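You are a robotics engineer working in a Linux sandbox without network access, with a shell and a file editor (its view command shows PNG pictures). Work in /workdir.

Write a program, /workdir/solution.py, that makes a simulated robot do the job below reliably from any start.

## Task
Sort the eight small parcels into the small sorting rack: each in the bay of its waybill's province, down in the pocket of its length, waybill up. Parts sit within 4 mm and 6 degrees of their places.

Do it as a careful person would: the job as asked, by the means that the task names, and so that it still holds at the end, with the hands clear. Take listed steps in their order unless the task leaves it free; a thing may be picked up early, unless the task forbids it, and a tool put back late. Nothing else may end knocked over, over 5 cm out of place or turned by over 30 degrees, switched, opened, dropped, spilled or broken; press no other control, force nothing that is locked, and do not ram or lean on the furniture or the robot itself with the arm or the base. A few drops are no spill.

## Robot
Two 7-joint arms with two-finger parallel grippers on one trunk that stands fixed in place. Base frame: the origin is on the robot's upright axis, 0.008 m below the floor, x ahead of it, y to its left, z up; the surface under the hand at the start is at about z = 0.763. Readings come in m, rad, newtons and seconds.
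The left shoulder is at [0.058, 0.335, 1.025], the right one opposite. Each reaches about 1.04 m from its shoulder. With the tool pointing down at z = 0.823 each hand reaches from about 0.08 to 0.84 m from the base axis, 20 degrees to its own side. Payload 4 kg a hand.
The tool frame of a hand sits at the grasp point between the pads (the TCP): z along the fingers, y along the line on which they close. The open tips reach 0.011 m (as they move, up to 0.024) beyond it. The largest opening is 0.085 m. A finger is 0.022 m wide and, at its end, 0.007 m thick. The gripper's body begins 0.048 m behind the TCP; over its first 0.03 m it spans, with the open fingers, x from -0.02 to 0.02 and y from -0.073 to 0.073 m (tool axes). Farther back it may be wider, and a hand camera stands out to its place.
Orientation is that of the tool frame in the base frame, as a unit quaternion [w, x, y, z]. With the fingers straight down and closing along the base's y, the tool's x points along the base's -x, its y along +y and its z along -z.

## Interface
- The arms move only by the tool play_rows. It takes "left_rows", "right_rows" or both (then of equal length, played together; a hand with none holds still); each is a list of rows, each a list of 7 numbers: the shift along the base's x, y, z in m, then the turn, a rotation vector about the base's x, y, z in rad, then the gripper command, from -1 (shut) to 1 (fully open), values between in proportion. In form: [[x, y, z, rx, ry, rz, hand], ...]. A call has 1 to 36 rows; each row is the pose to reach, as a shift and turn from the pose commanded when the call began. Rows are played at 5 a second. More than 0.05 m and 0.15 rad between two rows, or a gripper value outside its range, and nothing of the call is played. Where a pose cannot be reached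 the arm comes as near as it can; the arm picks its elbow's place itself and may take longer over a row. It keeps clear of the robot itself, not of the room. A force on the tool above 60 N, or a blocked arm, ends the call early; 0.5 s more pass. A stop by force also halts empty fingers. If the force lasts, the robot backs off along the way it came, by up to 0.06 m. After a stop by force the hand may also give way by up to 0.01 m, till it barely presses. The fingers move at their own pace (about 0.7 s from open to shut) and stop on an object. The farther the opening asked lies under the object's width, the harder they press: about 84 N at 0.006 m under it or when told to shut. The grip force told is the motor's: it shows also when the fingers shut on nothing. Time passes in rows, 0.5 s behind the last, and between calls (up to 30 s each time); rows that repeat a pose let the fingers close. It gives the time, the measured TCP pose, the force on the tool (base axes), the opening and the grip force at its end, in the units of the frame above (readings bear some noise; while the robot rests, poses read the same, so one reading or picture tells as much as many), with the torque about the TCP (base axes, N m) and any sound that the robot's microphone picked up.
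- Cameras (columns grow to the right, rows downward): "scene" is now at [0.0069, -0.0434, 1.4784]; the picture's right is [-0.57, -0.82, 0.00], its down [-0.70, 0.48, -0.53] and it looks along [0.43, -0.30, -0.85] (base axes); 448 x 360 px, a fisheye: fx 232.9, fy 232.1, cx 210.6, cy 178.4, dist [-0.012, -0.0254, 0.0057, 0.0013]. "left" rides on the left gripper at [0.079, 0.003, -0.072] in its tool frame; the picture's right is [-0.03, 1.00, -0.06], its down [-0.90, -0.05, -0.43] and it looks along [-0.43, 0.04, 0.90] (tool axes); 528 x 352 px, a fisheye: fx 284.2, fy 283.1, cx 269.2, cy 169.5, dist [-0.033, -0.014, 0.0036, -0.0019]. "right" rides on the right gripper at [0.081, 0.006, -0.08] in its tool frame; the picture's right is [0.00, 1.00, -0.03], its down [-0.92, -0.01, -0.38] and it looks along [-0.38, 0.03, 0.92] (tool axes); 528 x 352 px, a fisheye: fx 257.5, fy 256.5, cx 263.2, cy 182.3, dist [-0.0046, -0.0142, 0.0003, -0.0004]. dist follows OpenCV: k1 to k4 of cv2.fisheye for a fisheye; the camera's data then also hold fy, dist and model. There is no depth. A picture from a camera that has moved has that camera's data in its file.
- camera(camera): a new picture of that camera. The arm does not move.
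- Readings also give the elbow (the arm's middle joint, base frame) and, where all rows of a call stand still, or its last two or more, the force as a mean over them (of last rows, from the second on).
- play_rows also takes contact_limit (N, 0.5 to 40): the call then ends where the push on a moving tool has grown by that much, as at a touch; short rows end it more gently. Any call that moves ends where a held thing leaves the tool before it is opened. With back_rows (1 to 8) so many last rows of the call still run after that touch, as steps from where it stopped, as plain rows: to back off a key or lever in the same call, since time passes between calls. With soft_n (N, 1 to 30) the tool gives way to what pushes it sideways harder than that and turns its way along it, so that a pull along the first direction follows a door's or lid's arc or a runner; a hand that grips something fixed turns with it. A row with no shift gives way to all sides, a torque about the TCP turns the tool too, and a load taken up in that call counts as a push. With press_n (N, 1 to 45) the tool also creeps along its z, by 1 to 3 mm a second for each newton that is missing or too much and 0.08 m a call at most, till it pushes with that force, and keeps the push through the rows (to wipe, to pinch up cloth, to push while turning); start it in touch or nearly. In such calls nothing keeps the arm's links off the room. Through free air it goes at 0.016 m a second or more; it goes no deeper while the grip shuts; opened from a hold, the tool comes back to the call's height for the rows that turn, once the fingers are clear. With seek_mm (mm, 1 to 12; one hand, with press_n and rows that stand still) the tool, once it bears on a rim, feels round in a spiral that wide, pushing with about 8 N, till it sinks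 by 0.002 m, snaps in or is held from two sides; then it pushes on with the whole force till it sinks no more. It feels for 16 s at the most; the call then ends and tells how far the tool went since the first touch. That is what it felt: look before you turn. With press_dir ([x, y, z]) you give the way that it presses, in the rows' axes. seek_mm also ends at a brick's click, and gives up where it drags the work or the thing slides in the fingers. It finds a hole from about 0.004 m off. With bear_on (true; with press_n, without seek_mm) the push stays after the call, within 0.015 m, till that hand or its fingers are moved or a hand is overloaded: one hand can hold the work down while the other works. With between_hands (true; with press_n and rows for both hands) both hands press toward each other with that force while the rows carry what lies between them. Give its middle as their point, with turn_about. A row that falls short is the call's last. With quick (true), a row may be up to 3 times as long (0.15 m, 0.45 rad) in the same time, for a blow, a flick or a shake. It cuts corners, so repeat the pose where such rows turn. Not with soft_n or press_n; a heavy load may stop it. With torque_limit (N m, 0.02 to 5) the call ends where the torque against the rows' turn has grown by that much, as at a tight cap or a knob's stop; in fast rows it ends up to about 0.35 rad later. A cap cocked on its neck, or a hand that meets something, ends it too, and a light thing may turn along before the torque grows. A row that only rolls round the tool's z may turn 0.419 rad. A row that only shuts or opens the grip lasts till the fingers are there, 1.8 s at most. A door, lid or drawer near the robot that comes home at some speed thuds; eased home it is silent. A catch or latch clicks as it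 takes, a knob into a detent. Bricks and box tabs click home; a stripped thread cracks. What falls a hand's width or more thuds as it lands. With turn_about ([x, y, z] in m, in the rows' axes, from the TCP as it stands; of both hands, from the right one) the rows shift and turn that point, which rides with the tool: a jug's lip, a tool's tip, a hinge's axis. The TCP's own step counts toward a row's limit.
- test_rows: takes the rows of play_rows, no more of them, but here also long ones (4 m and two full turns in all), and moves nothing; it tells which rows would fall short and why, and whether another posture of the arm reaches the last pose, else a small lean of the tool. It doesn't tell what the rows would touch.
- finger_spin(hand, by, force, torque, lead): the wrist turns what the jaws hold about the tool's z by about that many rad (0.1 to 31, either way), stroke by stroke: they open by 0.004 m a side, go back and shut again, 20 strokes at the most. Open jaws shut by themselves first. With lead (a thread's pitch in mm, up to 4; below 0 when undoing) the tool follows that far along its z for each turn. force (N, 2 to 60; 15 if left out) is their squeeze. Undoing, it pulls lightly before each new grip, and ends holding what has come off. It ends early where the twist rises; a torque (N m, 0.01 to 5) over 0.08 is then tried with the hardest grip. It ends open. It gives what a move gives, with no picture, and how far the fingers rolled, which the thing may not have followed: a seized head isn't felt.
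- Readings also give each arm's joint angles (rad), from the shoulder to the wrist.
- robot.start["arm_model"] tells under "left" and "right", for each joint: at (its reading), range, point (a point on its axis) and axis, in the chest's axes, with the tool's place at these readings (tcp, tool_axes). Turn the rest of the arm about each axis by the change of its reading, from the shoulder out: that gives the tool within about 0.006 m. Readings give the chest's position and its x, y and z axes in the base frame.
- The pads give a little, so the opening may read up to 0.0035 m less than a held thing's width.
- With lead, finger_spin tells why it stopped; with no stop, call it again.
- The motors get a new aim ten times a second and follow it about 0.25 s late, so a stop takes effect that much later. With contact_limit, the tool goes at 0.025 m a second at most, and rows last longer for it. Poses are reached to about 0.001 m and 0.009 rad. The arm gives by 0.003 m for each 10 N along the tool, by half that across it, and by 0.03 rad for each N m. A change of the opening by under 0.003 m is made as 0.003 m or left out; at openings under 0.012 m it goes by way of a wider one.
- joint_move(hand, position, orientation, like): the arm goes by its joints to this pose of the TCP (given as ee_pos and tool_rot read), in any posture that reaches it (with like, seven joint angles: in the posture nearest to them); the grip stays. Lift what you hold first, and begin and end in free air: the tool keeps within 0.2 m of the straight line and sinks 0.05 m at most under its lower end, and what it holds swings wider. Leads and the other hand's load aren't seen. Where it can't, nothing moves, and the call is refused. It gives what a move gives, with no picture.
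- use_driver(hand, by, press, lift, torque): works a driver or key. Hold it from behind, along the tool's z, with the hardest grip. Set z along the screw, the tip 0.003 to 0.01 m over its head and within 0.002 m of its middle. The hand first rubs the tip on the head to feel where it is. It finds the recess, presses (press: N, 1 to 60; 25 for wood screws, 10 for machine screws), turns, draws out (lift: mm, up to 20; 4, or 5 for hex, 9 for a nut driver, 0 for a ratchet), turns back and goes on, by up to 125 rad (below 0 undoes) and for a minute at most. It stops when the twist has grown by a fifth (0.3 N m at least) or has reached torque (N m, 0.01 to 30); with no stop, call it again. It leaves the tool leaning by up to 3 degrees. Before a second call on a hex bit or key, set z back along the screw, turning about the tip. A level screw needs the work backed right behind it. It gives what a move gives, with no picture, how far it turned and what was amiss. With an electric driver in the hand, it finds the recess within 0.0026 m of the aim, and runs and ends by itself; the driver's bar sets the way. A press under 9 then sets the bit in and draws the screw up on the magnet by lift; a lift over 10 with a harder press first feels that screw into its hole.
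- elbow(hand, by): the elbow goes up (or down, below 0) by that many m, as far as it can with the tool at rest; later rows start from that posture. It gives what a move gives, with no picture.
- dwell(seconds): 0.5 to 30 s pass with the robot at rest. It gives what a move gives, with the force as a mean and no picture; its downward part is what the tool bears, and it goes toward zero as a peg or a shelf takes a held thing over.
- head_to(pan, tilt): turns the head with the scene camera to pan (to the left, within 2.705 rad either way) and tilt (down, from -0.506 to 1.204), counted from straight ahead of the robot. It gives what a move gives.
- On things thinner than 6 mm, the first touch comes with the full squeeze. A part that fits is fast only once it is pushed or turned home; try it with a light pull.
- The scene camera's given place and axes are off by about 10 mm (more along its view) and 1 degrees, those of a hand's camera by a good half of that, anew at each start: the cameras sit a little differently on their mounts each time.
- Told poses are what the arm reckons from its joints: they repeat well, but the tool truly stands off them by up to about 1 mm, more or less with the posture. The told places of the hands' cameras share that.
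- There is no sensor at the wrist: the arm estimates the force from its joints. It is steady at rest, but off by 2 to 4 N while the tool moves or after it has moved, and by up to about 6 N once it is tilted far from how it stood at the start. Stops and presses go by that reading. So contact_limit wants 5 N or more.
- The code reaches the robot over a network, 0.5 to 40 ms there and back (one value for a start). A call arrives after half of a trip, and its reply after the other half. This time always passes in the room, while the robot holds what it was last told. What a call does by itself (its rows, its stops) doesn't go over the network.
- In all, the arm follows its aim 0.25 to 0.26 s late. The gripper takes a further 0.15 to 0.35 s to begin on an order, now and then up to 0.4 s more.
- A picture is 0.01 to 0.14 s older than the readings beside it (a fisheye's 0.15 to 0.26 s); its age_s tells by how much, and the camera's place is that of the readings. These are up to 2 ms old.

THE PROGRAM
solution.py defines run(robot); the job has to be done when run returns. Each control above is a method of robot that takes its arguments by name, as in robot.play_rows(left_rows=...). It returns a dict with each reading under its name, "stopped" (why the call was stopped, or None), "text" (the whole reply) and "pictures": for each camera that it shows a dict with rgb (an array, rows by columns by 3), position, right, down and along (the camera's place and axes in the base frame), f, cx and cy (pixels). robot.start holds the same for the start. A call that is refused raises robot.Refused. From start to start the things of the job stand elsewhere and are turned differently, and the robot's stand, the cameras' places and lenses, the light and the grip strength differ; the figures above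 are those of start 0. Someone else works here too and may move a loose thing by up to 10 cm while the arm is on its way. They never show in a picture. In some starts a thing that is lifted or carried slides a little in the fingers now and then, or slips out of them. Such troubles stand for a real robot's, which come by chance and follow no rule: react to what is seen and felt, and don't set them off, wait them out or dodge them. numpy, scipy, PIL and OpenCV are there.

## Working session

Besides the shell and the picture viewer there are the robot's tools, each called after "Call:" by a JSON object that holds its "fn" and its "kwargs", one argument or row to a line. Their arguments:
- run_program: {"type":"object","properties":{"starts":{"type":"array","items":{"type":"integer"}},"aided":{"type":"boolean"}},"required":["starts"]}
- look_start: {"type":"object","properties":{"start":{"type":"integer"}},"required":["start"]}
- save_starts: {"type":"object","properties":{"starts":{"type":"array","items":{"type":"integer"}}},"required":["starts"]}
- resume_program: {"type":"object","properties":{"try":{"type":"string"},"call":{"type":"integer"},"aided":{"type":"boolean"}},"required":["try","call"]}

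Start 0 reads:
time_s: 0.0
left_ee_pos: [0.4891, 0.2374, 1.0637]
left_tool_rot: [0.001, 0.0, 1.0, 0.0]
left_force: [0.0, 0.0, 0.0]
left_ft_torque: [0.0, 0.0, 0.0]
left_grip_width: 0.0852
left_grip_force: 0.1
left_joint angles: [-0.483, 0.555, -1.194, 1.401, 0.515, 1.52, 2.463]
left_elbow: [0.2478, 0.4389, 1.3852]
right_ee_pos: [0.488, -0.2387, 1.0302]
right_tool_rot: [0.0, 0.001, 1.0, 0.0]
right_force: [0.0, 0.0, 0.0]
right_ft_torque: [0.0, 0.0, 0.0]
right_grip_width: 0.0852
right_grip_force: 0.1
right_joint angles: [-0.346, 0.447, -0.841, 1.494, 0.335, 1.351, 2.62]
right_elbow: [0.225, -0.3971, 1.4062]
chest position: [-0.0001, -0.0, 1.0248]
chest axes: [[1.0, 0.0, 0.0], [0.0, 1.0, 0.0], [0.0, 0.0, 1.0]]
head pan, tilt: [-0.604, 1.018]
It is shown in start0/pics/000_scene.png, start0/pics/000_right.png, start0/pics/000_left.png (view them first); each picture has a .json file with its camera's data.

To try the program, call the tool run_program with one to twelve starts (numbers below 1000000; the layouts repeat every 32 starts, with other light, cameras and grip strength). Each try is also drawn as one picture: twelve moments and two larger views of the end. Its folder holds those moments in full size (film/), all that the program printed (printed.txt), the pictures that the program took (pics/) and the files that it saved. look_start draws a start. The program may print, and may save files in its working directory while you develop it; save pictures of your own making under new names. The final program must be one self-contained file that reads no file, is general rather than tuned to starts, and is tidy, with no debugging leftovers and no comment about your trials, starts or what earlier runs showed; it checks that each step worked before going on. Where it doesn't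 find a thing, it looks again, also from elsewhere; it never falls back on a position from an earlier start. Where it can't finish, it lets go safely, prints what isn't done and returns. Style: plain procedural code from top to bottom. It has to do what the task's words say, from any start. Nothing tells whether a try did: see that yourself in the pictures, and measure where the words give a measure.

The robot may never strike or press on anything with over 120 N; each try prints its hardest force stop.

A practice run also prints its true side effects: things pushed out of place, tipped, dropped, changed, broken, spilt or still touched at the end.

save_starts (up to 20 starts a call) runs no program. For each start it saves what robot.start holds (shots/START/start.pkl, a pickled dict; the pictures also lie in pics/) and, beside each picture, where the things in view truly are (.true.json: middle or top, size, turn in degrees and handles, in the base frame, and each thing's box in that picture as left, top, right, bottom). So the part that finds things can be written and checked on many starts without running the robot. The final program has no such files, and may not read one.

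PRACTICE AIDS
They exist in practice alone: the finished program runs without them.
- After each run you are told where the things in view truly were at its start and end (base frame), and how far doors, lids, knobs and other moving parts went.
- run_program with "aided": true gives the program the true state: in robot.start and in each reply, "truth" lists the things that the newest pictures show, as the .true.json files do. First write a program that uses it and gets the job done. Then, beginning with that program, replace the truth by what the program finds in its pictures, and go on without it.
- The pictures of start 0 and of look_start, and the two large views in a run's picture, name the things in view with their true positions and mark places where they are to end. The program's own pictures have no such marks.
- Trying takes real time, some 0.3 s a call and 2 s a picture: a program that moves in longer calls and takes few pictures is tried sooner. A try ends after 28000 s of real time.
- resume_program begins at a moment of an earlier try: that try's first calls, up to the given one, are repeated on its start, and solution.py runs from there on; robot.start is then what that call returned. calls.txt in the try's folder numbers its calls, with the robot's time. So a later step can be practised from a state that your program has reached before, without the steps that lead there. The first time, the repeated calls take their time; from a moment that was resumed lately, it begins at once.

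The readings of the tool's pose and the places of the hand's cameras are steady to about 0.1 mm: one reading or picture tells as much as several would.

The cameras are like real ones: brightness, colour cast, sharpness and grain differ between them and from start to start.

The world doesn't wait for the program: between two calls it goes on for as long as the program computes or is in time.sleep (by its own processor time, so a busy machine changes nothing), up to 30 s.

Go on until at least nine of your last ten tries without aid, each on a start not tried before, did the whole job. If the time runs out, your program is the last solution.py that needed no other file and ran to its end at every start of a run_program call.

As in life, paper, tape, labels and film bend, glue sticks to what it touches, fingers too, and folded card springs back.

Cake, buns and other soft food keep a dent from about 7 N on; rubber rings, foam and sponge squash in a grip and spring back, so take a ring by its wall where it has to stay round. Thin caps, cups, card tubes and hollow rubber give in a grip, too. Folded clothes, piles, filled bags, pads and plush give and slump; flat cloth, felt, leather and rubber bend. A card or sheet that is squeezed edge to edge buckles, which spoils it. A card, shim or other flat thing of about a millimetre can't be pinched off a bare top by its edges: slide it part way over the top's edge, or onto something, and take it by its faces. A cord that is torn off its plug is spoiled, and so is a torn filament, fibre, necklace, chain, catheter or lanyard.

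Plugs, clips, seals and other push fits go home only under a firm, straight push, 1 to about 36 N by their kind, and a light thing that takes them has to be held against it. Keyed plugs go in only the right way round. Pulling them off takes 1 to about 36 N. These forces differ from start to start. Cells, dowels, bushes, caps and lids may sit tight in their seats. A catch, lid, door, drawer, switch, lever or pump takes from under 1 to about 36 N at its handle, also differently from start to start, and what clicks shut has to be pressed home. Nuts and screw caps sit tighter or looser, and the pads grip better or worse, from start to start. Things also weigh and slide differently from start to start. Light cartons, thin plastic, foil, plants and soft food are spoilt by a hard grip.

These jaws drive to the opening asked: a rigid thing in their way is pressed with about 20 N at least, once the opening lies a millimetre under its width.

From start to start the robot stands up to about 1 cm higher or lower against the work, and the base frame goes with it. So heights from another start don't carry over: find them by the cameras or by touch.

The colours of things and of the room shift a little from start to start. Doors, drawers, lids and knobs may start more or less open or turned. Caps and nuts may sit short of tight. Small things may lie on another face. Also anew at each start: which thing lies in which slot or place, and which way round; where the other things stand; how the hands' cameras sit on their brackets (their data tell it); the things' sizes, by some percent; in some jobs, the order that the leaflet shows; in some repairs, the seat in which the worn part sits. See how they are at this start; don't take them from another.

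```bash
cd /workdir; ls -laR . | head -50; cat start0/pics/*.json; nproc; free -g; python3 -c "import cv2, scipy, numpy; print(cv2.__version__, scipy.__version__, numpy.__version__)"; pip list 2>/dev/null
```

```text
.:
total 16
drwxr-xr-x  4 agent agent 4096 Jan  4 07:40 .
drwxr-xr-x 22 root  root  4096 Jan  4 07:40 ..
drwxr-xr-x  2 agent agent 4096 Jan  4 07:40 pics
drwxr-xr-x  3 agent agent 4096 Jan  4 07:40 start0

./pics:
total 8
drwxr-xr-x 2 agent agent 4096 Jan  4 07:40 .
drwxr-xr-x 4 agent agent 4096 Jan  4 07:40 ..

./start0:
total 12
drwxr-xr-x 3 agent agent 4096 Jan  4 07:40 .
drwxr-xr-x 4 agent agent 4096 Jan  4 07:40 ..
drwxr-xr-x 2 agent agent 4096 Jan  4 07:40 pics

./start0/pics:
total 764
drwxr-xr-x 2 agent agent   4096 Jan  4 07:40 .
drwxr-xr-x 3 agent agent   4096 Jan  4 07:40 ..
-rw-r--r-- 1 agent agent    274 Jan  1  1970 000_left.json
-rw-r--r-- 1 agent agent 227813 Jan  1  1970 000_left.png
-rw-r--r-- 1 agent agent    276 Jan  1  1970 000_right.json
-rw-r--r-- 1 agent agent 278616 Jan  1  1970 000_right.png
-rw-r--r-- 1 agent agent    273 Jan  1  1970 000_scene.json
-rw-r--r-- 1 agent agent 246647 Jan  1  1970 000_scene.png
{"position": [0.4092, 0.2399, 1.1353], "right": [0.0311, 0.9979, 0.0565], "down": [0.8995, -0.0526, 0.4336], "along": [0.4357, 0.0373, -0.8993], "f": 284.2, "cx": 269.2, "cy": 169.5, "fy": 283.1, "dist": [-0.033, -0.014, 0.0036, -0.0019], "model": "fisheye", "age_s": 0.173}{"position": [0.4068, -0.2323, 1.1104], "right": [0.0021, 0.9995, 0.031], "down": [0.9241, -0.0137, 0.3818], "along": [0.3821, 0.0279, -0.9237], "f": 257.5, "cx": 263.2, "cy": 182.3, "fy": 256.5, "dist": [-0.0046, -0.0142, 0.0003, -0.0004], "model": "fisheye", "age_s": 0.176}{"position": [0.0069, -0.0434, 1.4784], "right": [-0.568, -0.823, 0.0], "down": [-0.7005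, 0.4834, -0.525], "along": [0.4321, -0.2982, -0.8511], "f": 232.9, "cx": 210.6, "cy": 178.4, "fy": 232.1, "dist": [-0.012, -0.0254, 0.0057, 0.0013], "model": "fisheye", "age_s": 0.217}2
               total        used        free      shared  buff/cache   available
Mem:               3           0           3           0           0           3
Swap:              0           0           0
4.12.0 1.16.1 2.3.5
```

View /workdir/start0/pics/000_scene.png

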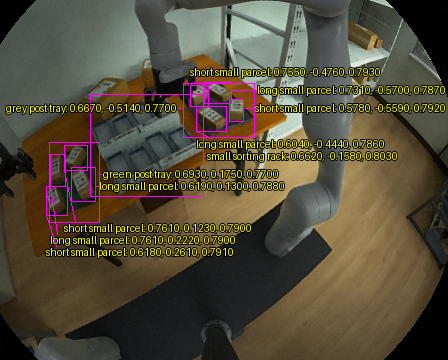

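View /workdir/start0/pics/000_right.png

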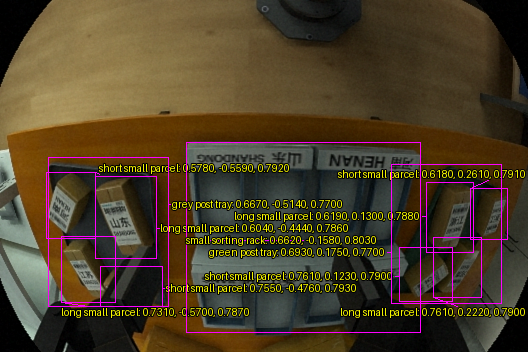

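View /workdir/start0/pics/000_left.png

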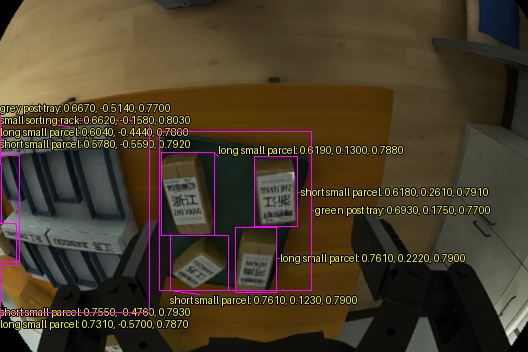

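Call:
{"fn": "save_starts", "kwargs": {
  "starts": [0,1,2,3,4,5,6,7,8,9,10,11,12,13,14,15]
}}

```text
shots/0: start.pkl, pics/000_scene.true.json, pics/000_right.true.json, pics/000_left.true.json
shots/1: start.pkl, pics/000_scene.true.json, pics/000_right.true.json, pics/000_left.true.json
shots/2: start.pkl, pics/000_scene.true.json, pics/000_right.true.json, pics/000_left.true.json
shots/3: start.pkl, pics/000_scene.true.json, pics/000_right.true.json, pics/000_left.true.json
shots/4: start.pkl, pics/000_scene.true.json, pics/000_right.true.json, pics/000_left.true.json
shots/5: start.pkl, pics/000_scene.true.json, pics/000_right.true.json, pics/000_left.true.json
shots/6: start.pkl, pics/000_scene.true.json, pics/000_right.true.json, pics/000_left.true.json
shots/7: start.pkl, pics/000_scene.true.json, pics/000_right.true.json, pics/000_left.true.json
shots/8: start.pkl, pics/000_scene.true.json, pics/000_right.true.json, pics/000_left.true.json
shots/9: start.pkl, pics/000_scene.true.json, pics/000_right.true.json, pics/000_left.true.json
shots/10: start.pkl, pics/000_scene.true.json, pics/000_right.true.json, pics/000_left.true.json
shots/11: start.pkl, pics/000_scene.true.json, pics/000_right.true.json, pics/000_left.true.json
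shots/12: start.pkl, pics/000_scene.true.json, pics/000_right.true.json, pics/000_left.true.json
shots/13: start.pkl, pics/000_scene.true.json, pics/000_right.true.json, pics/000_left.true.json
shots/14: start.pkl, pics/000_scene.true.json, pics/000_right.true.json, pics/000_left.true.json
shots/15: start.pkl, pics/000_scene.true.json, pics/000_right.true.json, pics/000_left.true.json
```

```bash
cd /workdir; ls -R shots/0; cat shots/0/pics/*right.true.json; python3 -c "
import pickle
d=pickle.load(open('shots/0/start.pkl','rb'))
for k,v in d.items():
    if k!='pictures': print(k,':',v)
for k,v in d['pictures'].items(): print(k,{a:(b if a!='rgb' else b.shape) for a,b in v.items()})
"
```

```text
shots/0:
pics
start.pkl

shots/0/pics:
000_left.json
000_left.png
000_left.true.json
000_right.json
000_right.png
000_right.true.json
000_scene.json
000_scene.png
000_scene.true.json
{"time_s": 0.0, "things": [{"name": "long small parcel", "centre": [0.619, 0.13, 0.788], "size": [0.056, 0.124, 0.043], "yaw": 93.0, "tilt": 0, "foot_top_z": [0.767, 0.81], "box": [426, 182, 473, 252]}, {"name": "short small parcel", "centre": [0.578, -0.559, 0.792], "size": [0.056, 0.092, 0.05], "yaw": -131.0, "tilt": 0, "foot_top_z": [0.767, 0.817], "box": [46, 172, 95, 238]}, {"name": "short small parcel", "centre": [0.761, 0.123, 0.79], "size": [0.056, 0.092, 0.045], "yaw": -140.0, "tilt": 0, "foot_top_z": [0.767, 0.812], "box": [399, 247, 452, 301]}, {"name": "long small parcel", "centre": [0.604, -0.444, 0.786], "size": [0.056, 0.124, 0.039], "yaw": 99.0, "tilt": 0, "foot_top_z": [0.767, 0.806], "box": [95, 176, 156, 258]}, {"name": "short small parcel", "centre": [0.755, -0.476, 0.793], "size": [0.056, 0.092, 0.052], "yaw": -169.0, "tilt": 0, "foot_top_z": [0.767, 0.819], "box": [100, 266,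 162, 306]}, {"name": "long small parcel", "centre": [0.731, -0.57, 0.787], "size": [0.056, 0.124, 0.041], "yaw": 101.0, "tilt": 0, "foot_top_z": [0.767, 0.808], "box": [61, 236, 115, 302]}, {"name": "long small parcel", "centre": [0.761, 0.222, 0.79], "size": [0.056, 0.124, 0.045], "yaw": -102.0, "tilt": 0, "foot_top_z": [0.767, 0.812], "box": [433, 237, 481, 297]}, {"name": "short small parcel", "centre": [0.618, 0.261, 0.791], "size": [0.056, 0.092, 0.048], "yaw": -87.0, "tilt": 0, "foot_top_z": [0.767, 0.814], "box": [470, 188, 507, 239]}, {"name": "small sorting rack", "centre": [0.662, -0.158, 0.803], "size": [0.346, 0.335, 0.08], "yaw": -92.0, "tilt": 0, "foot_top_z": [0.763, 0.843], "box": [186, 142, 420, 332]}, {"name": "green post tray", "centre": [0.693, 0.175, 0.77], "size": [0.22, 0.297, 0.015], "yaw": -104.0, "tilt": 0, "foot_top_z": [0.763, 0.777], "box": [391, 164, 501, 303]}, {"name": "grey post tray", "centre": [0.667, -0.514, 0.77], "size": [0.22, 0.297, 0.015], "yaw": -97.0, "tilt": 0, "foot_top_z": [0.763, 0.777], "box": [48, 157, 168, 306]}]}stopped : None
text : time_s: 0.0
left_ee_pos: [0.4891, 0.2374, 1.0637]
left_tool_rot: [0.001, 0.0, 1.0, 0.0]
left_force: [0.0, 0.0, 0.0]
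left_ft_torque: [0.0, 0.0, 0.0]
left_grip_width: 0.0852
left_grip_force: 0.1
left_joint angles: [-0.483, 0.555, -1.194, 1.401, 0.515, 1.52, 2.463]
left_elbow: [0.2478, 0.4389, 1.3852]
right_ee_pos: [0.488, -0.2387, 1.0302]
right_tool_rot: [0.0, 0.001, 1.0, 0.0]
right_force: [0.0, 0.0, 0.0]
right_ft_torque: [0.0, 0.0, 0.0]
right_grip_width: 0.0852
right_grip_force: 0.1
right_joint angles: [-0.346, 0.447, -0.841, 1.494, 0.335, 1.351, 2.62]
right_elbow: [0.225, -0.3971, 1.4062]
chest position: [-0.0001, -0.0, 1.0248]
chest axes: [[1.0, 0.0, 0.0], [0.0, 1.0, 0.0], [0.0, 0.0, 1.0]]
head pan, tilt: [-0.604, 1.018]
time_s : 0.0
left_ee_pos : [0.4891, 0.2374, 1.0637]
left_tool_rot : [0.001, 0.0, 1.0, 0.0]
left_force : [0.0, 0.0, 0.0]
left_ft_torque : [0.0, 0.0, 0.0]
left_grip_width : 0.0852
left_grip_force : 0.1
left_joint angles : [-0.483, 0.555, -1.194, 1.401, 0.515, 1.52, 2.463]
left_elbow : [0.2478, 0.4389, 1.3852]
right_ee_pos : [0.488, -0.2387, 1.0302]
right_tool_rot : [0.0, 0.001, 1.0, 0.0]
right_force : [0.0, 0.0, 0.0]
right_ft_torque : [0.0, 0.0, 0.0]
right_grip_width : 0.0852
right_grip_force : 0.1
right_joint angles : [-0.346, 0.447, -0.841, 1.494, 0.335, 1.351, 2.62]
right_elbow : [0.225, -0.3971, 1.4062]
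chest position : [-0.0001, -0.0, 1.0248]
chest axes : [[1.0, 0.0, 0.0], [0.0, 1.0, 0.0], [0.0, 0.0, 1.0]]
head pan, tilt : [-0.604, 1.018]
arm_model : {'left': {'at': [-0.48346, 0.55554, -1.19346, 1.40202, 0.51417, 1.52036, 2.46266], 'range': [[-3.05433, 3.05433], [-2.19911, 2.19911], [-3.05433, 3.05433], [0.03491, 2.53073], [-3.05433, 3.05433], [-2.04204, 2.04204], [-3.05433, 3.05433]], 'point': [[0.06, 0.33, -0.1284], [0.0575, 0.3348, 0.0], [0.1528, 0.392, 0.1787], [0.2476, 0.4391, 0.3606], [0.4064, 0.304, 0.3536], [0.4886, 0.2375, 0.3484], [0.4888, 0.2374, 0.181]], 'axis': [[0.0, 0.0, -1.0], [-0.4648, 0.8854, 0.0], [0.4669, 0.2451, 0.8496], [0.5281, 0.6934, -0.4902], [0.7777, -0.6268, -0.0488], [0.6276, 0.7786, 0.0011], [0.0019, -0.0002, -1.0]], 'slides': [False, False, False, False, False, False, False], 'tcp': [0.4891, 0.2373, 0.0389], 'tool_axes': [[-1.0, -0.0004, -0.0019], [-0.0004, 1.0, -0.0002], [0.0019, -0.0002, -1.0]]}, 'right': {'at': [-0.34575, 0.44733, -0.84195, 1.49313, 0.33598, 1.35176, 2.61904], 'range': [[-3.05433, 3.05433], [-2.19911, 2.19911], [-3.05433, 3.05433], [0.03491, 2.53073], [-3.05433, 3.05433], [-2.04204, 2.04204], [-3.05433, 3.05433]], 'point': [[0.06, -0.33, -0.1284], [0.0582, -0.3351, 0.0], [0.1416, -0.3719, 0.1897], [0.2247, -0.3973, 0.3814], [0.3986, -0.2907, 0.3382], [0.4882, -0.2391, 0.3151], [0.488, -0.2388, 0.1477]], 'axis': [[0.0, 0.0, 1.0], [0.3389, 0.9408, 0.0], [-0.407, 0.1466, -0.9016], [-0.407, 0.8546, 0.3227], [-0.8469, -0.4854, 0.2174], [-0.4971, 0.8677, 0.001], [0.0005, -0.0008, 1.0]], 'slides': [False, False, False, False, False, False, False], 'tcp': [0.488, -0.2387, 0.0056], 'tool_axes': [[-1.0, 0.0023, 0.0005], [0.0023, 1.0, 0.0008], [-0.0005, 0.0008, -1.0]]}}
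scene {'position': array([ 0.0069, -0.0434,  1.4784]), 'right': array([-0.568, -0.823,  0.   ]), 'down': array([-0.7005,  0.4834, -0.525 ]), 'along': array([ 0.4321, -0.2982, -0.8511]), 'f': 232.9, 'cx': 210.6, 'cy': 178.4, 'fy': 232.1, 'dist': array([-0.012 , -0.0254,  0.0057,  0.0013]), 'model': 'fisheye', 'age_s': 0.217, 'rgb': (360, 448, 3)}
right {'position': array([ 0.4068, -0.2323,  1.1104]), 'right': array([0.0021, 0.9995, 0.031 ]), 'down': array([ 0.9241, -0.0137,  0.3818]), 'along': array([ 0.3821,  0.0279, -0.9237]), 'f': 257.5, 'cx': 263.2, 'cy': 182.3, 'fy': 256.5, 'dist': array([-0.0046, -0.0142,  0.0003, -0.0004]), 'model': 'fisheye', 'age_s': 0.176, 'rgb': (352, 528, 3)}
left {'position': array([0.4092, 0.2399, 1.1353]), 'right': array([0.0311, 0.9979, 0.0565]), 'down': array([ 0.8995, -0.0526,  0.4336]), 'along': array([ 0.4357,  0.0373, -0.8993]), 'f': 284.2, 'cx': 269.2, 'cy': 169.5, 'fy': 283.1, 'dist': array([-0.033 , -0.014 ,  0.0036, -0.0019]), 'model': 'fisheye', 'age_s': 0.173, 'rgb': (352, 528, 3)}
```

Call:
{"fn": "save_starts", "kwargs": {
  "starts": [16,17,18,19,20,21,22,23,24,25,26,27,28,29,30,31]
}}

```text
shots/16: start.pkl, pics/000_scene.true.json, pics/000_right.true.json, pics/000_left.true.json
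shots/17: start.pkl, pics/000_scene.true.json, pics/000_right.true.json, pics/000_left.true.json
shots/18: start.pkl, pics/000_scene.true.json, pics/000_right.true.json, pics/000_left.true.json
shots/19: start.pkl, pics/000_scene.true.json, pics/000_right.true.json, pics/000_left.true.json
shots/20: start.pkl, pics/000_scene.true.json, pics/000_right.true.json, pics/000_left.true.json
shots/21: start.pkl, pics/000_scene.true.json, pics/000_right.true.json, pics/000_left.true.json
shots/22: start.pkl, pics/000_scene.true.json, pics/000_right.true.json, pics/000_left.true.json
shots/23: start.pkl, pics/000_scene.true.json, pics/000_right.true.json, pics/000_left.true.json
shots/24: start.pkl, pics/000_scene.true.json, pics/000_right.true.json, pics/000_left.true.json
shots/25: start.pkl, pics/000_scene.true.json, pics/000_right.true.json, pics/000_left.true.json
shots/26: start.pkl, pics/000_scene.true.json, pics/000_right.true.json, pics/000_left.true.json
shots/27: start.pkl, pics/000_scene.true.json, pics/000_right.true.json, pics/000_left.true.json
shots/28: start.pkl, pics/000_scene.true.json, pics/000_right.true.json, pics/000_left.true.json
shots/29: start.pkl, pics/000_scene.true.json, pics/000_right.true.json, pics/000_left.true.json
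shots/30: start.pkl, pics/000_scene.true.json, pics/000_right.true.json, pics/000_left.true.json
shots/31: start.pkl, pics/000_scene.true.json, pics/000_right.true.json, pics/000_left.true.json
```

```bash
cd /workdir; mkdir -p tmp; cat > tmp/mont.py <<'E'
import cv2,sys,numpy as np
def mont(files,out,cols=2,s=1.0):
    ims=[cv2.imread(f) if isinstance(f,str) else f for f in files]
    ims=[cv2.resize(i,None,fx=s,fy=s,interpolation=cv2.INTER_CUBIC if s>1 else cv2.INTER_AREA) for i in ims]
    h=max(i.shape[0] for i in ims);w=max(i.shape[1] for i in ims)
    rows=(len(ims)+cols-1)//cols
    M=np.zeros((rows*h,cols*w,3),np.uint8)
    for k,i in enumerate(ims):
        if i.ndim==2: i=np.dstack([i]*3)
        M[k//cols*h:k//cols*h+i.shape[0],k%cols*w:k%cols*w+i.shape[1]]=i
    cv2.imwrite(out,M)
if __name__=='__main__':
    mont(sys.argv[4:],sys.argv[1],int(sys.argv[2]),float(sys.argv[3]))
E
python3 tmp/mont.py tmp/a.png 3 1 shots/{0,1,2,3}/pics/000_{scene,right,left}.png
python3 - <<'E'
import json,pickle
for s in range(32):
    th={}
    for c in ['scene','right','left']:
        for t in json.load(open(f'shots/{s}/pics/000_{c}.true.json'))['things']:
            th[(t['name'],tuple(t['centre']))]=t
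    d=pickle.load(open(f'shots/{s}/start.pkl','rb'))
    print('==',s,d['left_ee_pos'],d['right_ee_pos'],d['head pan, tilt'],len(th))
    for k,t in sorted(th.items()):
        if s<3 or 'rack' in t['name'] or t['tilt']!=0: print('  ',t['name'],t['centre'],t['size'],t['yaw'],t['tilt'],t['foot_top_z'])
E
```

```text
== 0 [0.4891, 0.2374, 1.0637] [0.488, -0.2387, 1.0302] [-0.604, 1.018] 11
   green post tray [0.693, 0.175, 0.77] [0.22, 0.297, 0.015] -104.0 0 [0.763, 0.777]
   grey post tray [0.667, -0.514, 0.77] [0.22, 0.297, 0.015] -97.0 0 [0.763, 0.777]
   long small parcel [0.604, -0.444, 0.786] [0.056, 0.124, 0.039] 99.0 0 [0.767, 0.806]
   long small parcel [0.619, 0.13, 0.788] [0.056, 0.124, 0.043] 93.0 0 [0.767, 0.81]
   long small parcel [0.731, -0.57, 0.787] [0.056, 0.124, 0.041] 101.0 0 [0.767, 0.808]
   long small parcel [0.761, 0.222, 0.79] [0.056, 0.124, 0.045] -102.0 0 [0.767, 0.812]
   short small parcel [0.578, -0.559, 0.792] [0.056, 0.092, 0.05] -131.0 0 [0.767, 0.817]
   short small parcel [0.618, 0.261, 0.791] [0.056, 0.092, 0.048] -87.0 0 [0.767, 0.814]
   short small parcel [0.755, -0.476, 0.793] [0.056, 0.092, 0.052] -169.0 0 [0.767, 0.819]
   short small parcel [0.761, 0.123, 0.79] [0.056, 0.092, 0.045] -140.0 0 [0.767, 0.812]
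   small sorting rack [0.662, -0.158, 0.803] [0.346, 0.335, 0.08] -92.0 0 [0.763, 0.843]
== 1 [0.4757, 0.3332, 1.0777] [0.4389, -0.1366, 1.0709] [0.431, 0.904] 11
   green post tray [0.587, 0.439, 0.766] [0.23, 0.337, 0.014] 92.0 0 [0.758, 0.773]
   grey post tray [0.697, -0.268, 0.766] [0.23, 0.337, 0.014] 104.0 0 [0.758, 0.773]
   long small parcel [0.531, 0.376, 0.782] [0.049, 0.109, 0.04] -77.0 0 [0.762, 0.802]
   long small parcel [0.61, -0.223, 0.781] [0.049, 0.109, 0.038] -70.0 0 [0.762, 0.8]
   long small parcel [0.649, 0.482, 0.78] [0.049, 0.109, 0.036] 118.0 0 [0.762, 0.798]
   long small parcel [0.78, -0.315, 0.779] [0.049, 0.109, 0.034] 121.0 0 [0.762, 0.796]
   short small parcel [0.492, 0.49, 0.783] [0.049, 0.08, 0.042] -111.0 0 [0.762, 0.804]
   short small parcel [0.617, -0.314, 0.784] [0.049, 0.08, 0.043] 77.0 0 [0.762, 0.806]
   short small parcel [0.675, 0.378, 0.785] [0.049, 0.08, 0.045] 34.0 0 [0.762, 0.808]
   short small parcel [0.775, -0.192, 0.782] [0.049, 0.08, 0.04] -103.0 0 [0.762, 0.802]
   small sorting rack [0.621, 0.049, 0.793] [0.302, 0.293, 0.07] -76.0 0 [0.758, 0.828]
== 2 [0.4594, 0.2906, 1.0434] [0.5071, -0.1947, 1.0367] [0.133, 0.993] 11
   green post tray [0.671, -0.341, 0.757] [0.199, 0.337, 0.014] -84.0 0 [0.751, 0.764]
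   grey post tray [0.649, 0.289, 0.757] [0.199, 0.337, 0.014] -101.0 0 [0.751, 0.764]
   long small parcel [0.587, 0.345, 0.775] [0.053, 0.116, 0.04] 58.0 0 [0.754, 0.795]
   long small parcel [0.59, -0.402, 0.774] [0.053, 0.116, 0.038] -69.0 0 [0.754, 0.793]
   long small parcel [0.732, 0.215, 0.776] [0.053, 0.116, 0.042] -95.0 0 [0.754, 0.797]
   long small parcel [0.744, -0.289, 0.773] [0.053, 0.116, 0.036] -86.0 0 [0.754, 0.791]
   short small parcel [0.541, 0.266, 0.778] [0.053, 0.086, 0.046] -152.0 0 [0.754, 0.801]
   short small parcel [0.573, -0.311, 0.777] [0.053, 0.086, 0.044] -91.0 0 [0.754, 0.799]
   short small parcel [0.74, 0.318, 0.779] [0.053, 0.086, 0.048] -145.0 0 [0.754, 0.803]
   short small parcel [0.767, -0.376, 0.776] [0.053, 0.086, 0.042] 61.0 0 [0.754, 0.797]
   small sorting rack [0.611, -0.04, 0.788] [0.323, 0.313, 0.075] -90.0 0 [0.751, 0.825]
== 3 [0.4278, 0.1682, 1.0953] [0.4695, -0.2739, 1.0602] [-0.33, 0.714] 11
   small sorting rack [0.634, -0.054, 0.794] [0.346, 0.335, 0.08] -111.0 0 [0.754, 0.834]
== 4 [0.4922, 0.2304, 1.0502] [0.5006, -0.213, 1.0588] [-0.068, 0.632] 11
   small sorting rack [0.628, 0.007, 0.781] [0.295, 0.286, 0.068] -110.0 0 [0.747, 0.816]
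== 5 [0.4142, 0.2007, 1.075] [0.4192, -0.1889, 1.0832] [-0.026, 0.918] 11
   small sorting rack [0.618, 0.02, 0.796] [0.296, 0.287, 0.068] -98.0 0 [0.762, 0.83]
== 6 [0.4518, 0.0882, 1.042] [0.4539, -0.2999, 1.1116] [-0.063, 0.908] 11
   small sorting rack [0.556, -0.002, 0.803] [0.332, 0.322, 0.077] -81.0 0 [0.764, 0.841]
== 7 [0.4099, 0.2091, 1.1273] [0.4293, -0.1647, 1.0803] [0.208, 1.154] 11
   small sorting rack [0.615, -0.084, 0.8] [0.31, 0.301, 0.072] -94.0 0 [0.764, 0.835]
== 8 [0.4665, 0.4182, 1.0408] [0.3729, -0.05, 1.0745] [-0.068, 0.92] 10
   small sorting rack [0.586, -0.087, 0.791] [0.345, 0.334, 0.08] -87.0 0 [0.751, 0.831]
== 9 [0.4222, 0.1817, 1.103] [0.4356, -0.1457, 1.0758] [-0.384, 0.49] 10
   small sorting rack [0.588, -0.068, 0.796] [0.344, 0.334, 0.08] -102.0 0 [0.756, 0.836]
== 10 [0.543, 0.0182, 1.0679] [0.5003, -0.5709, 1.0515] [-0.108, 1.091] 11
   small sorting rack [0.627, -0.161, 0.781] [0.311, 0.301, 0.072] -116.0 0 [0.745, 0.817]
== 11 [0.4775, 0.2582, 1.0493] [0.4399, -0.134, 1.119] [0.171, 0.703] 11
   small sorting rack [0.546, 0.019, 0.795] [0.316, 0.306, 0.073] -91.0 0 [0.759, 0.832]
== 12 [0.4871, 0.241, 1.0275] [0.4908, -0.2347, 1.0143] [-0.171, 0.618] 11
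   small sorting rack [0.586, 0.054, 0.781] [0.303, 0.294, 0.07] -80.0 0 [0.746, 0.816]
== 13 [0.4423, 0.126, 1.0425] [0.4751, -0.2642, 1.0386] [-0.07, 0.963] 11
   small sorting rack [0.629, 0.009, 0.787] [0.345, 0.334, 0.08] -93.0 0 [0.747, 0.827]
== 14 [0.4275, 0.4935, 1.1243] [0.3752, -0.0217, 1.0912] [-0.049, 0.951] 10
   small sorting rack [0.565, -0.063, 0.791] [0.336, 0.326, 0.078] -88.0 0 [0.753, 0.83]
== 15 [0.4355, 0.1475, 1.1188] [0.4201, -0.1868, 1.1109] [0.091, 0.855] 9
   small sorting rack [0.625, -0.078, 0.798] [0.341, 0.331, 0.079] -102.0 0 [0.758, 0.837]
== 16 [0.4257, 0.1744, 1.0703] [0.4295, -0.1634, 1.0924] [-0.204, 0.922] 11
   small sorting rack [0.603, 0.084, 0.786] [0.3, 0.29, 0.069] -100.0 0 [0.751, 0.821]
== 17 [0.4535, 0.0769, 1.0402] [0.4664, -0.2798, 1.0872] [0.112, 0.822] 11
   small sorting rack [0.669, -0.094, 0.779] [0.299, 0.289, 0.069] -93.0 0 [0.745, 0.814]
== 18 [0.4542, 0.0713, 1.0382] [0.5192, -0.3547, 1.0361] [0.171, 0.77] 11
   small sorting rack [0.617, -0.102, 0.792] [0.326, 0.316, 0.075] -96.0 0 [0.755, 0.83]
== 19 [0.543, -0.0194, 1.0665] [0.4359, -0.4274, 1.0692] [-0.283, 0.86] 11
   small sorting rack [0.537, -0.149, 0.787] [0.327, 0.317, 0.076] -90.0 0 [0.749, 0.824]
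== 20 [0.4317, 0.1588, 1.1005] [0.5053, -0.2005, 1.0321] [-0.267, 1.171] 11
   small sorting rack [0.642, 0.03, 0.789] [0.315, 0.305, 0.073] -93.0 0 [0.753, 0.826]
== 21 [0.4451, 0.1146, 1.0528] [0.4524, -0.3009, 1.0467] [-0.281, 0.852] 11
   small sorting rack [0.611, -0.019, 0.79] [0.304, 0.295, 0.07] -89.0 0 [0.755, 0.825]
== 22 [0.4439, 0.4323, 1.1122] [0.3754, -0.0235, 1.0424] [0.192, 0.965] 11
   small sorting rack [0.56, 0.068, 0.795] [0.318, 0.308, 0.074] -92.0 0 [0.758, 0.831]
== 23 [0.4306, 0.1614, 1.112] [0.4244, -0.1773, 1.1264] [-0.311, 0.82] 11
   small sorting rack [0.573, -0.081, 0.796] [0.315, 0.305, 0.073] -90.0 0 [0.76, 0.833]
== 24 [0.5415, 0.0451, 1.0858] [0.4301, -0.4561, 1.1131] [-0.215, 0.534] 11
   small sorting rack [0.603, -0.09, 0.787] [0.308, 0.298, 0.071] -82.0 0 [0.752, 0.823]
== 25 [0.5431, 0.0227, 1.0588] [0.5481, -0.5159, 1.0189] [0.105, 0.712] 11
   small sorting rack [0.639, -0.059, 0.783] [0.329, 0.319, 0.076] -95.0 0 [0.745, 0.821]
== 26 [0.4332, 0.1546, 1.0626] [0.4644, -0.2822, 1.0304] [-0.021, 0.902] 10
   small sorting rack [0.657, 0.075, 0.794] [0.328, 0.318, 0.076] -86.0 0 [0.756, 0.832]
== 27 [0.4289, 0.1655, 1.0627] [0.5266, -0.1331, 1.0156] [0.26, 0.852] 11
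   small sorting rack [0.6, 0.035, 0.784] [0.335, 0.324, 0.077] -86.0 0 [0.745, 0.823]
== 28 [0.4365, 0.1423, 1.0948] [0.497, -0.2207, 1.0103] [0.318, 0.831] 10
   small sorting rack [0.62, -0.044, 0.786] [0.341, 0.33, 0.079] -94.0 0 [0.746, 0.825]
== 29 [0.4245, 0.1771, 1.0831] [0.5003, -0.2118, 1.0244] [0.096, 0.867] 11
   small sorting rack [0.58, -0.034, 0.788] [0.301, 0.291, 0.07] -85.0 0 [0.753, 0.822]
== 30 [0.4532, 0.0761, 1.0339] [0.4554, -0.3794, 1.1305] [-0.342, 1.084] 11
   small sorting rack [0.616, -0.138, 0.798] [0.341, 0.331, 0.079] -93.0 0 [0.758, 0.837]
== 31 [0.4503, 0.4367, 1.0803] [0.3762, -0.0082, 1.0468] [0.028, 0.953] 10
   small sorting rack [0.576, 0.06, 0.8] [0.342, 0.331, 0.079] -81.0 0 [0.76, 0.839]
```

View /workdir/tmp/a.png

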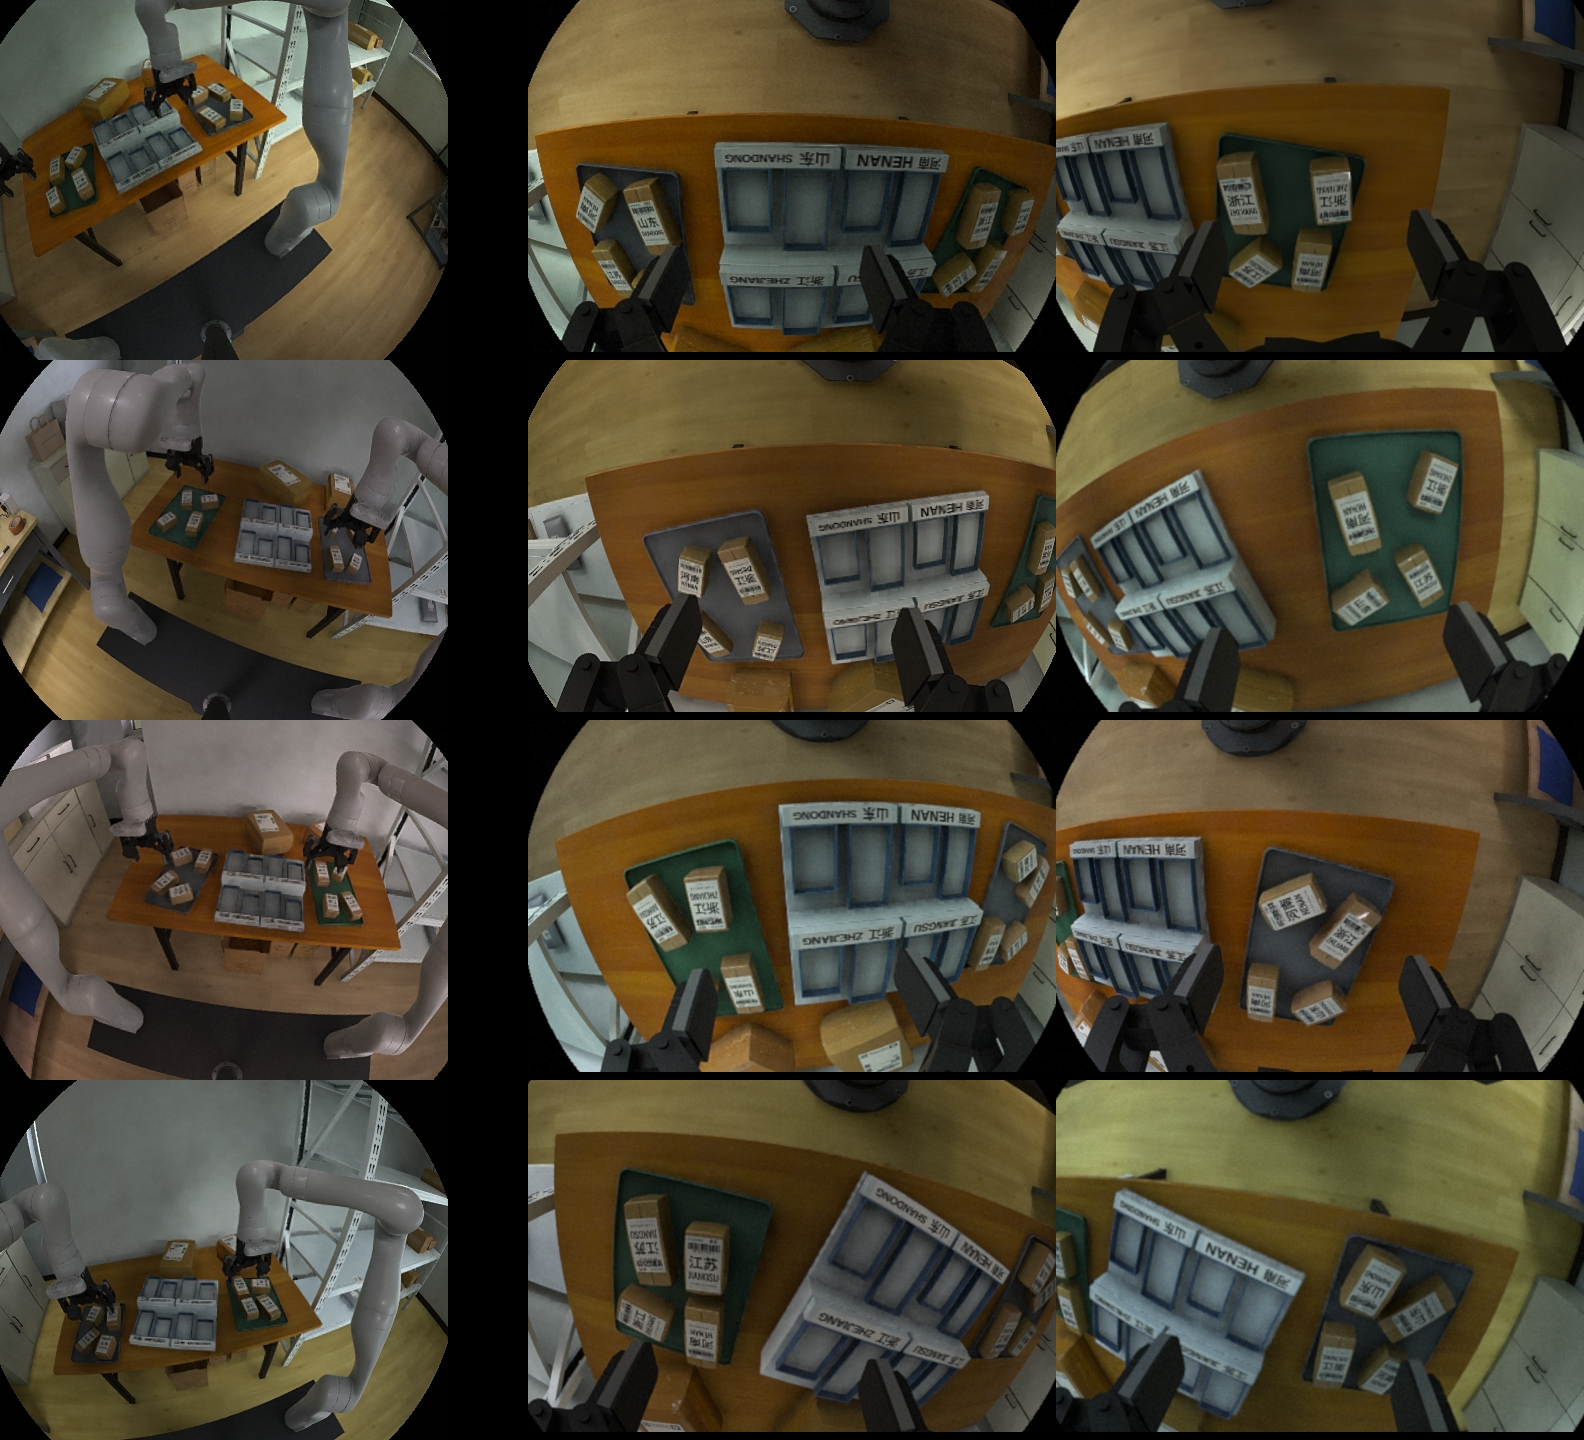

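Call:
{"fn": "look_start", "kwargs": {
  "start": 3
}}

```text
time_s: 0.0
left_ee_pos: [0.4278, 0.1682, 1.0953]
left_tool_rot: [0.0, 0.0, 1.0, 0.0]
left_force: [0.0, 0.0, 0.0]
left_ft_torque: [0.0, 0.0, 0.0]
left_grip_width: 0.0851
left_grip_force: 0.1
left_joint angles: [-0.08, 0.276, -0.665, 1.44, 0.169, 1.485, 2.56]
left_elbow: [0.17, 0.346, 1.4308]
right_ee_pos: [0.4695, -0.2739, 1.0602]
right_tool_rot: [-0.001, 0.001, 1.0, 0.0]
right_force: [0.0, 0.0, 0.0]
right_ft_torque: [0.0, 0.0, 0.0]
right_grip_width: 0.0851
right_grip_force: 0.0
right_joint angles: [-0.651, 0.538, -1.29, 1.491, 0.515, 1.499, 2.503]
right_elbow: [0.2211, -0.4651, 1.389]
chest position: [-0.0, 0.0, 1.0247]
chest axes: [[1.0, 0.0002, 0.0], [-0.0002, 1.0, 0.0], [0.0, 0.0, 1.0]]
head pan, tilt: [-0.33, 0.714]
pictures: runs/003_start3/pics/000_scene.png, runs/003_start3/pics/000_right.png, runs/003_start3/pics/000_left.png
```

```bash
cd /workdir; cat > tmp/lib.py <<'E'
import json,pickle,numpy as np,cv2
def load(s):
    d=pickle.load(open(f'/workdir/shots/{s}/start.pkl','rb'))
    th={}
    for c in ['scene','right','left']:
        for t in json.load(open(f'/workdir/shots/{s}/pics/000_{c}.true.json'))['things']:
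            th[(t['name'],tuple(t['centre']))]=t
    return d,[t for k,t in sorted(th.items())]
def project(pic,P):
    P=np.asarray(P,float)
    d=P-np.asarray(pic['position'])
    x=d@np.asarray(pic['right']);y=d@np.asarray(pic['down']);z=d@np.asarray(pic['along'])
    r=np.hypot(x,y)+1e-12
    t=np.arctan2(r,z);k=pic['dist'];t2=t*t
    td=t*(1+t2*(k[0]+t2*(k[1]+t2*(k[2]+t2*k[3]))))
    return np.stack([pic['cx']+pic['f']*td*x/r,pic['cy']+pic['fy']*td*y/r],-1)
def ortho(pic,c,yaw,z,w,h,res=0.001):
    # picture up = yaw direction, right = clockwise from it
    u=(np.arange(int(w/res))+.5)*res-w/2; v=(np.arange(int(h/res))+.5)*res-h/2
    U,V=np.meshgrid(u,v)
    a=np.array([np.cos(yaw),np.sin(yaw)]);r=np.array([np.sin(yaw),-np.cos(yaw)])
    P=np.dstack([c[0]+U*r[0]-V*a[0],c[1]+U*r[1]-V*a[1],np.full_like(U,z)])
    m=project(pic,P).astype(np.float32)
    return cv2.remap(np.ascontiguousarray(pic['rgb']),m[...,0],m[...,1],cv2.INTER_CUBIC)
E
cd tmp; python3 - <<'E'
from lib import *
from mont import mont
ims=[]
for s in range(32):
    d,th=load(s)
    r=[t for t in th if 'rack' in t['name']][0]
    c=min(['left','right'],key=lambda c:abs(d['pictures'][c]['position'][1]-r['centre'][1]))
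    k=r['size'][0]/0.32
    im=ortho(d['pictures'][c],r['centre'],np.radians(r['yaw']+90),r['centre'][2],0.4*k,0.42*k,0.0016*k)[...,::-1].copy()
    cv2.putText(im,str(s),(3,15),0,0.5,(0,255,255))
    ims.append(im)
mont(ims,'a.png',8,1)
E
```

```text
(no output)
```

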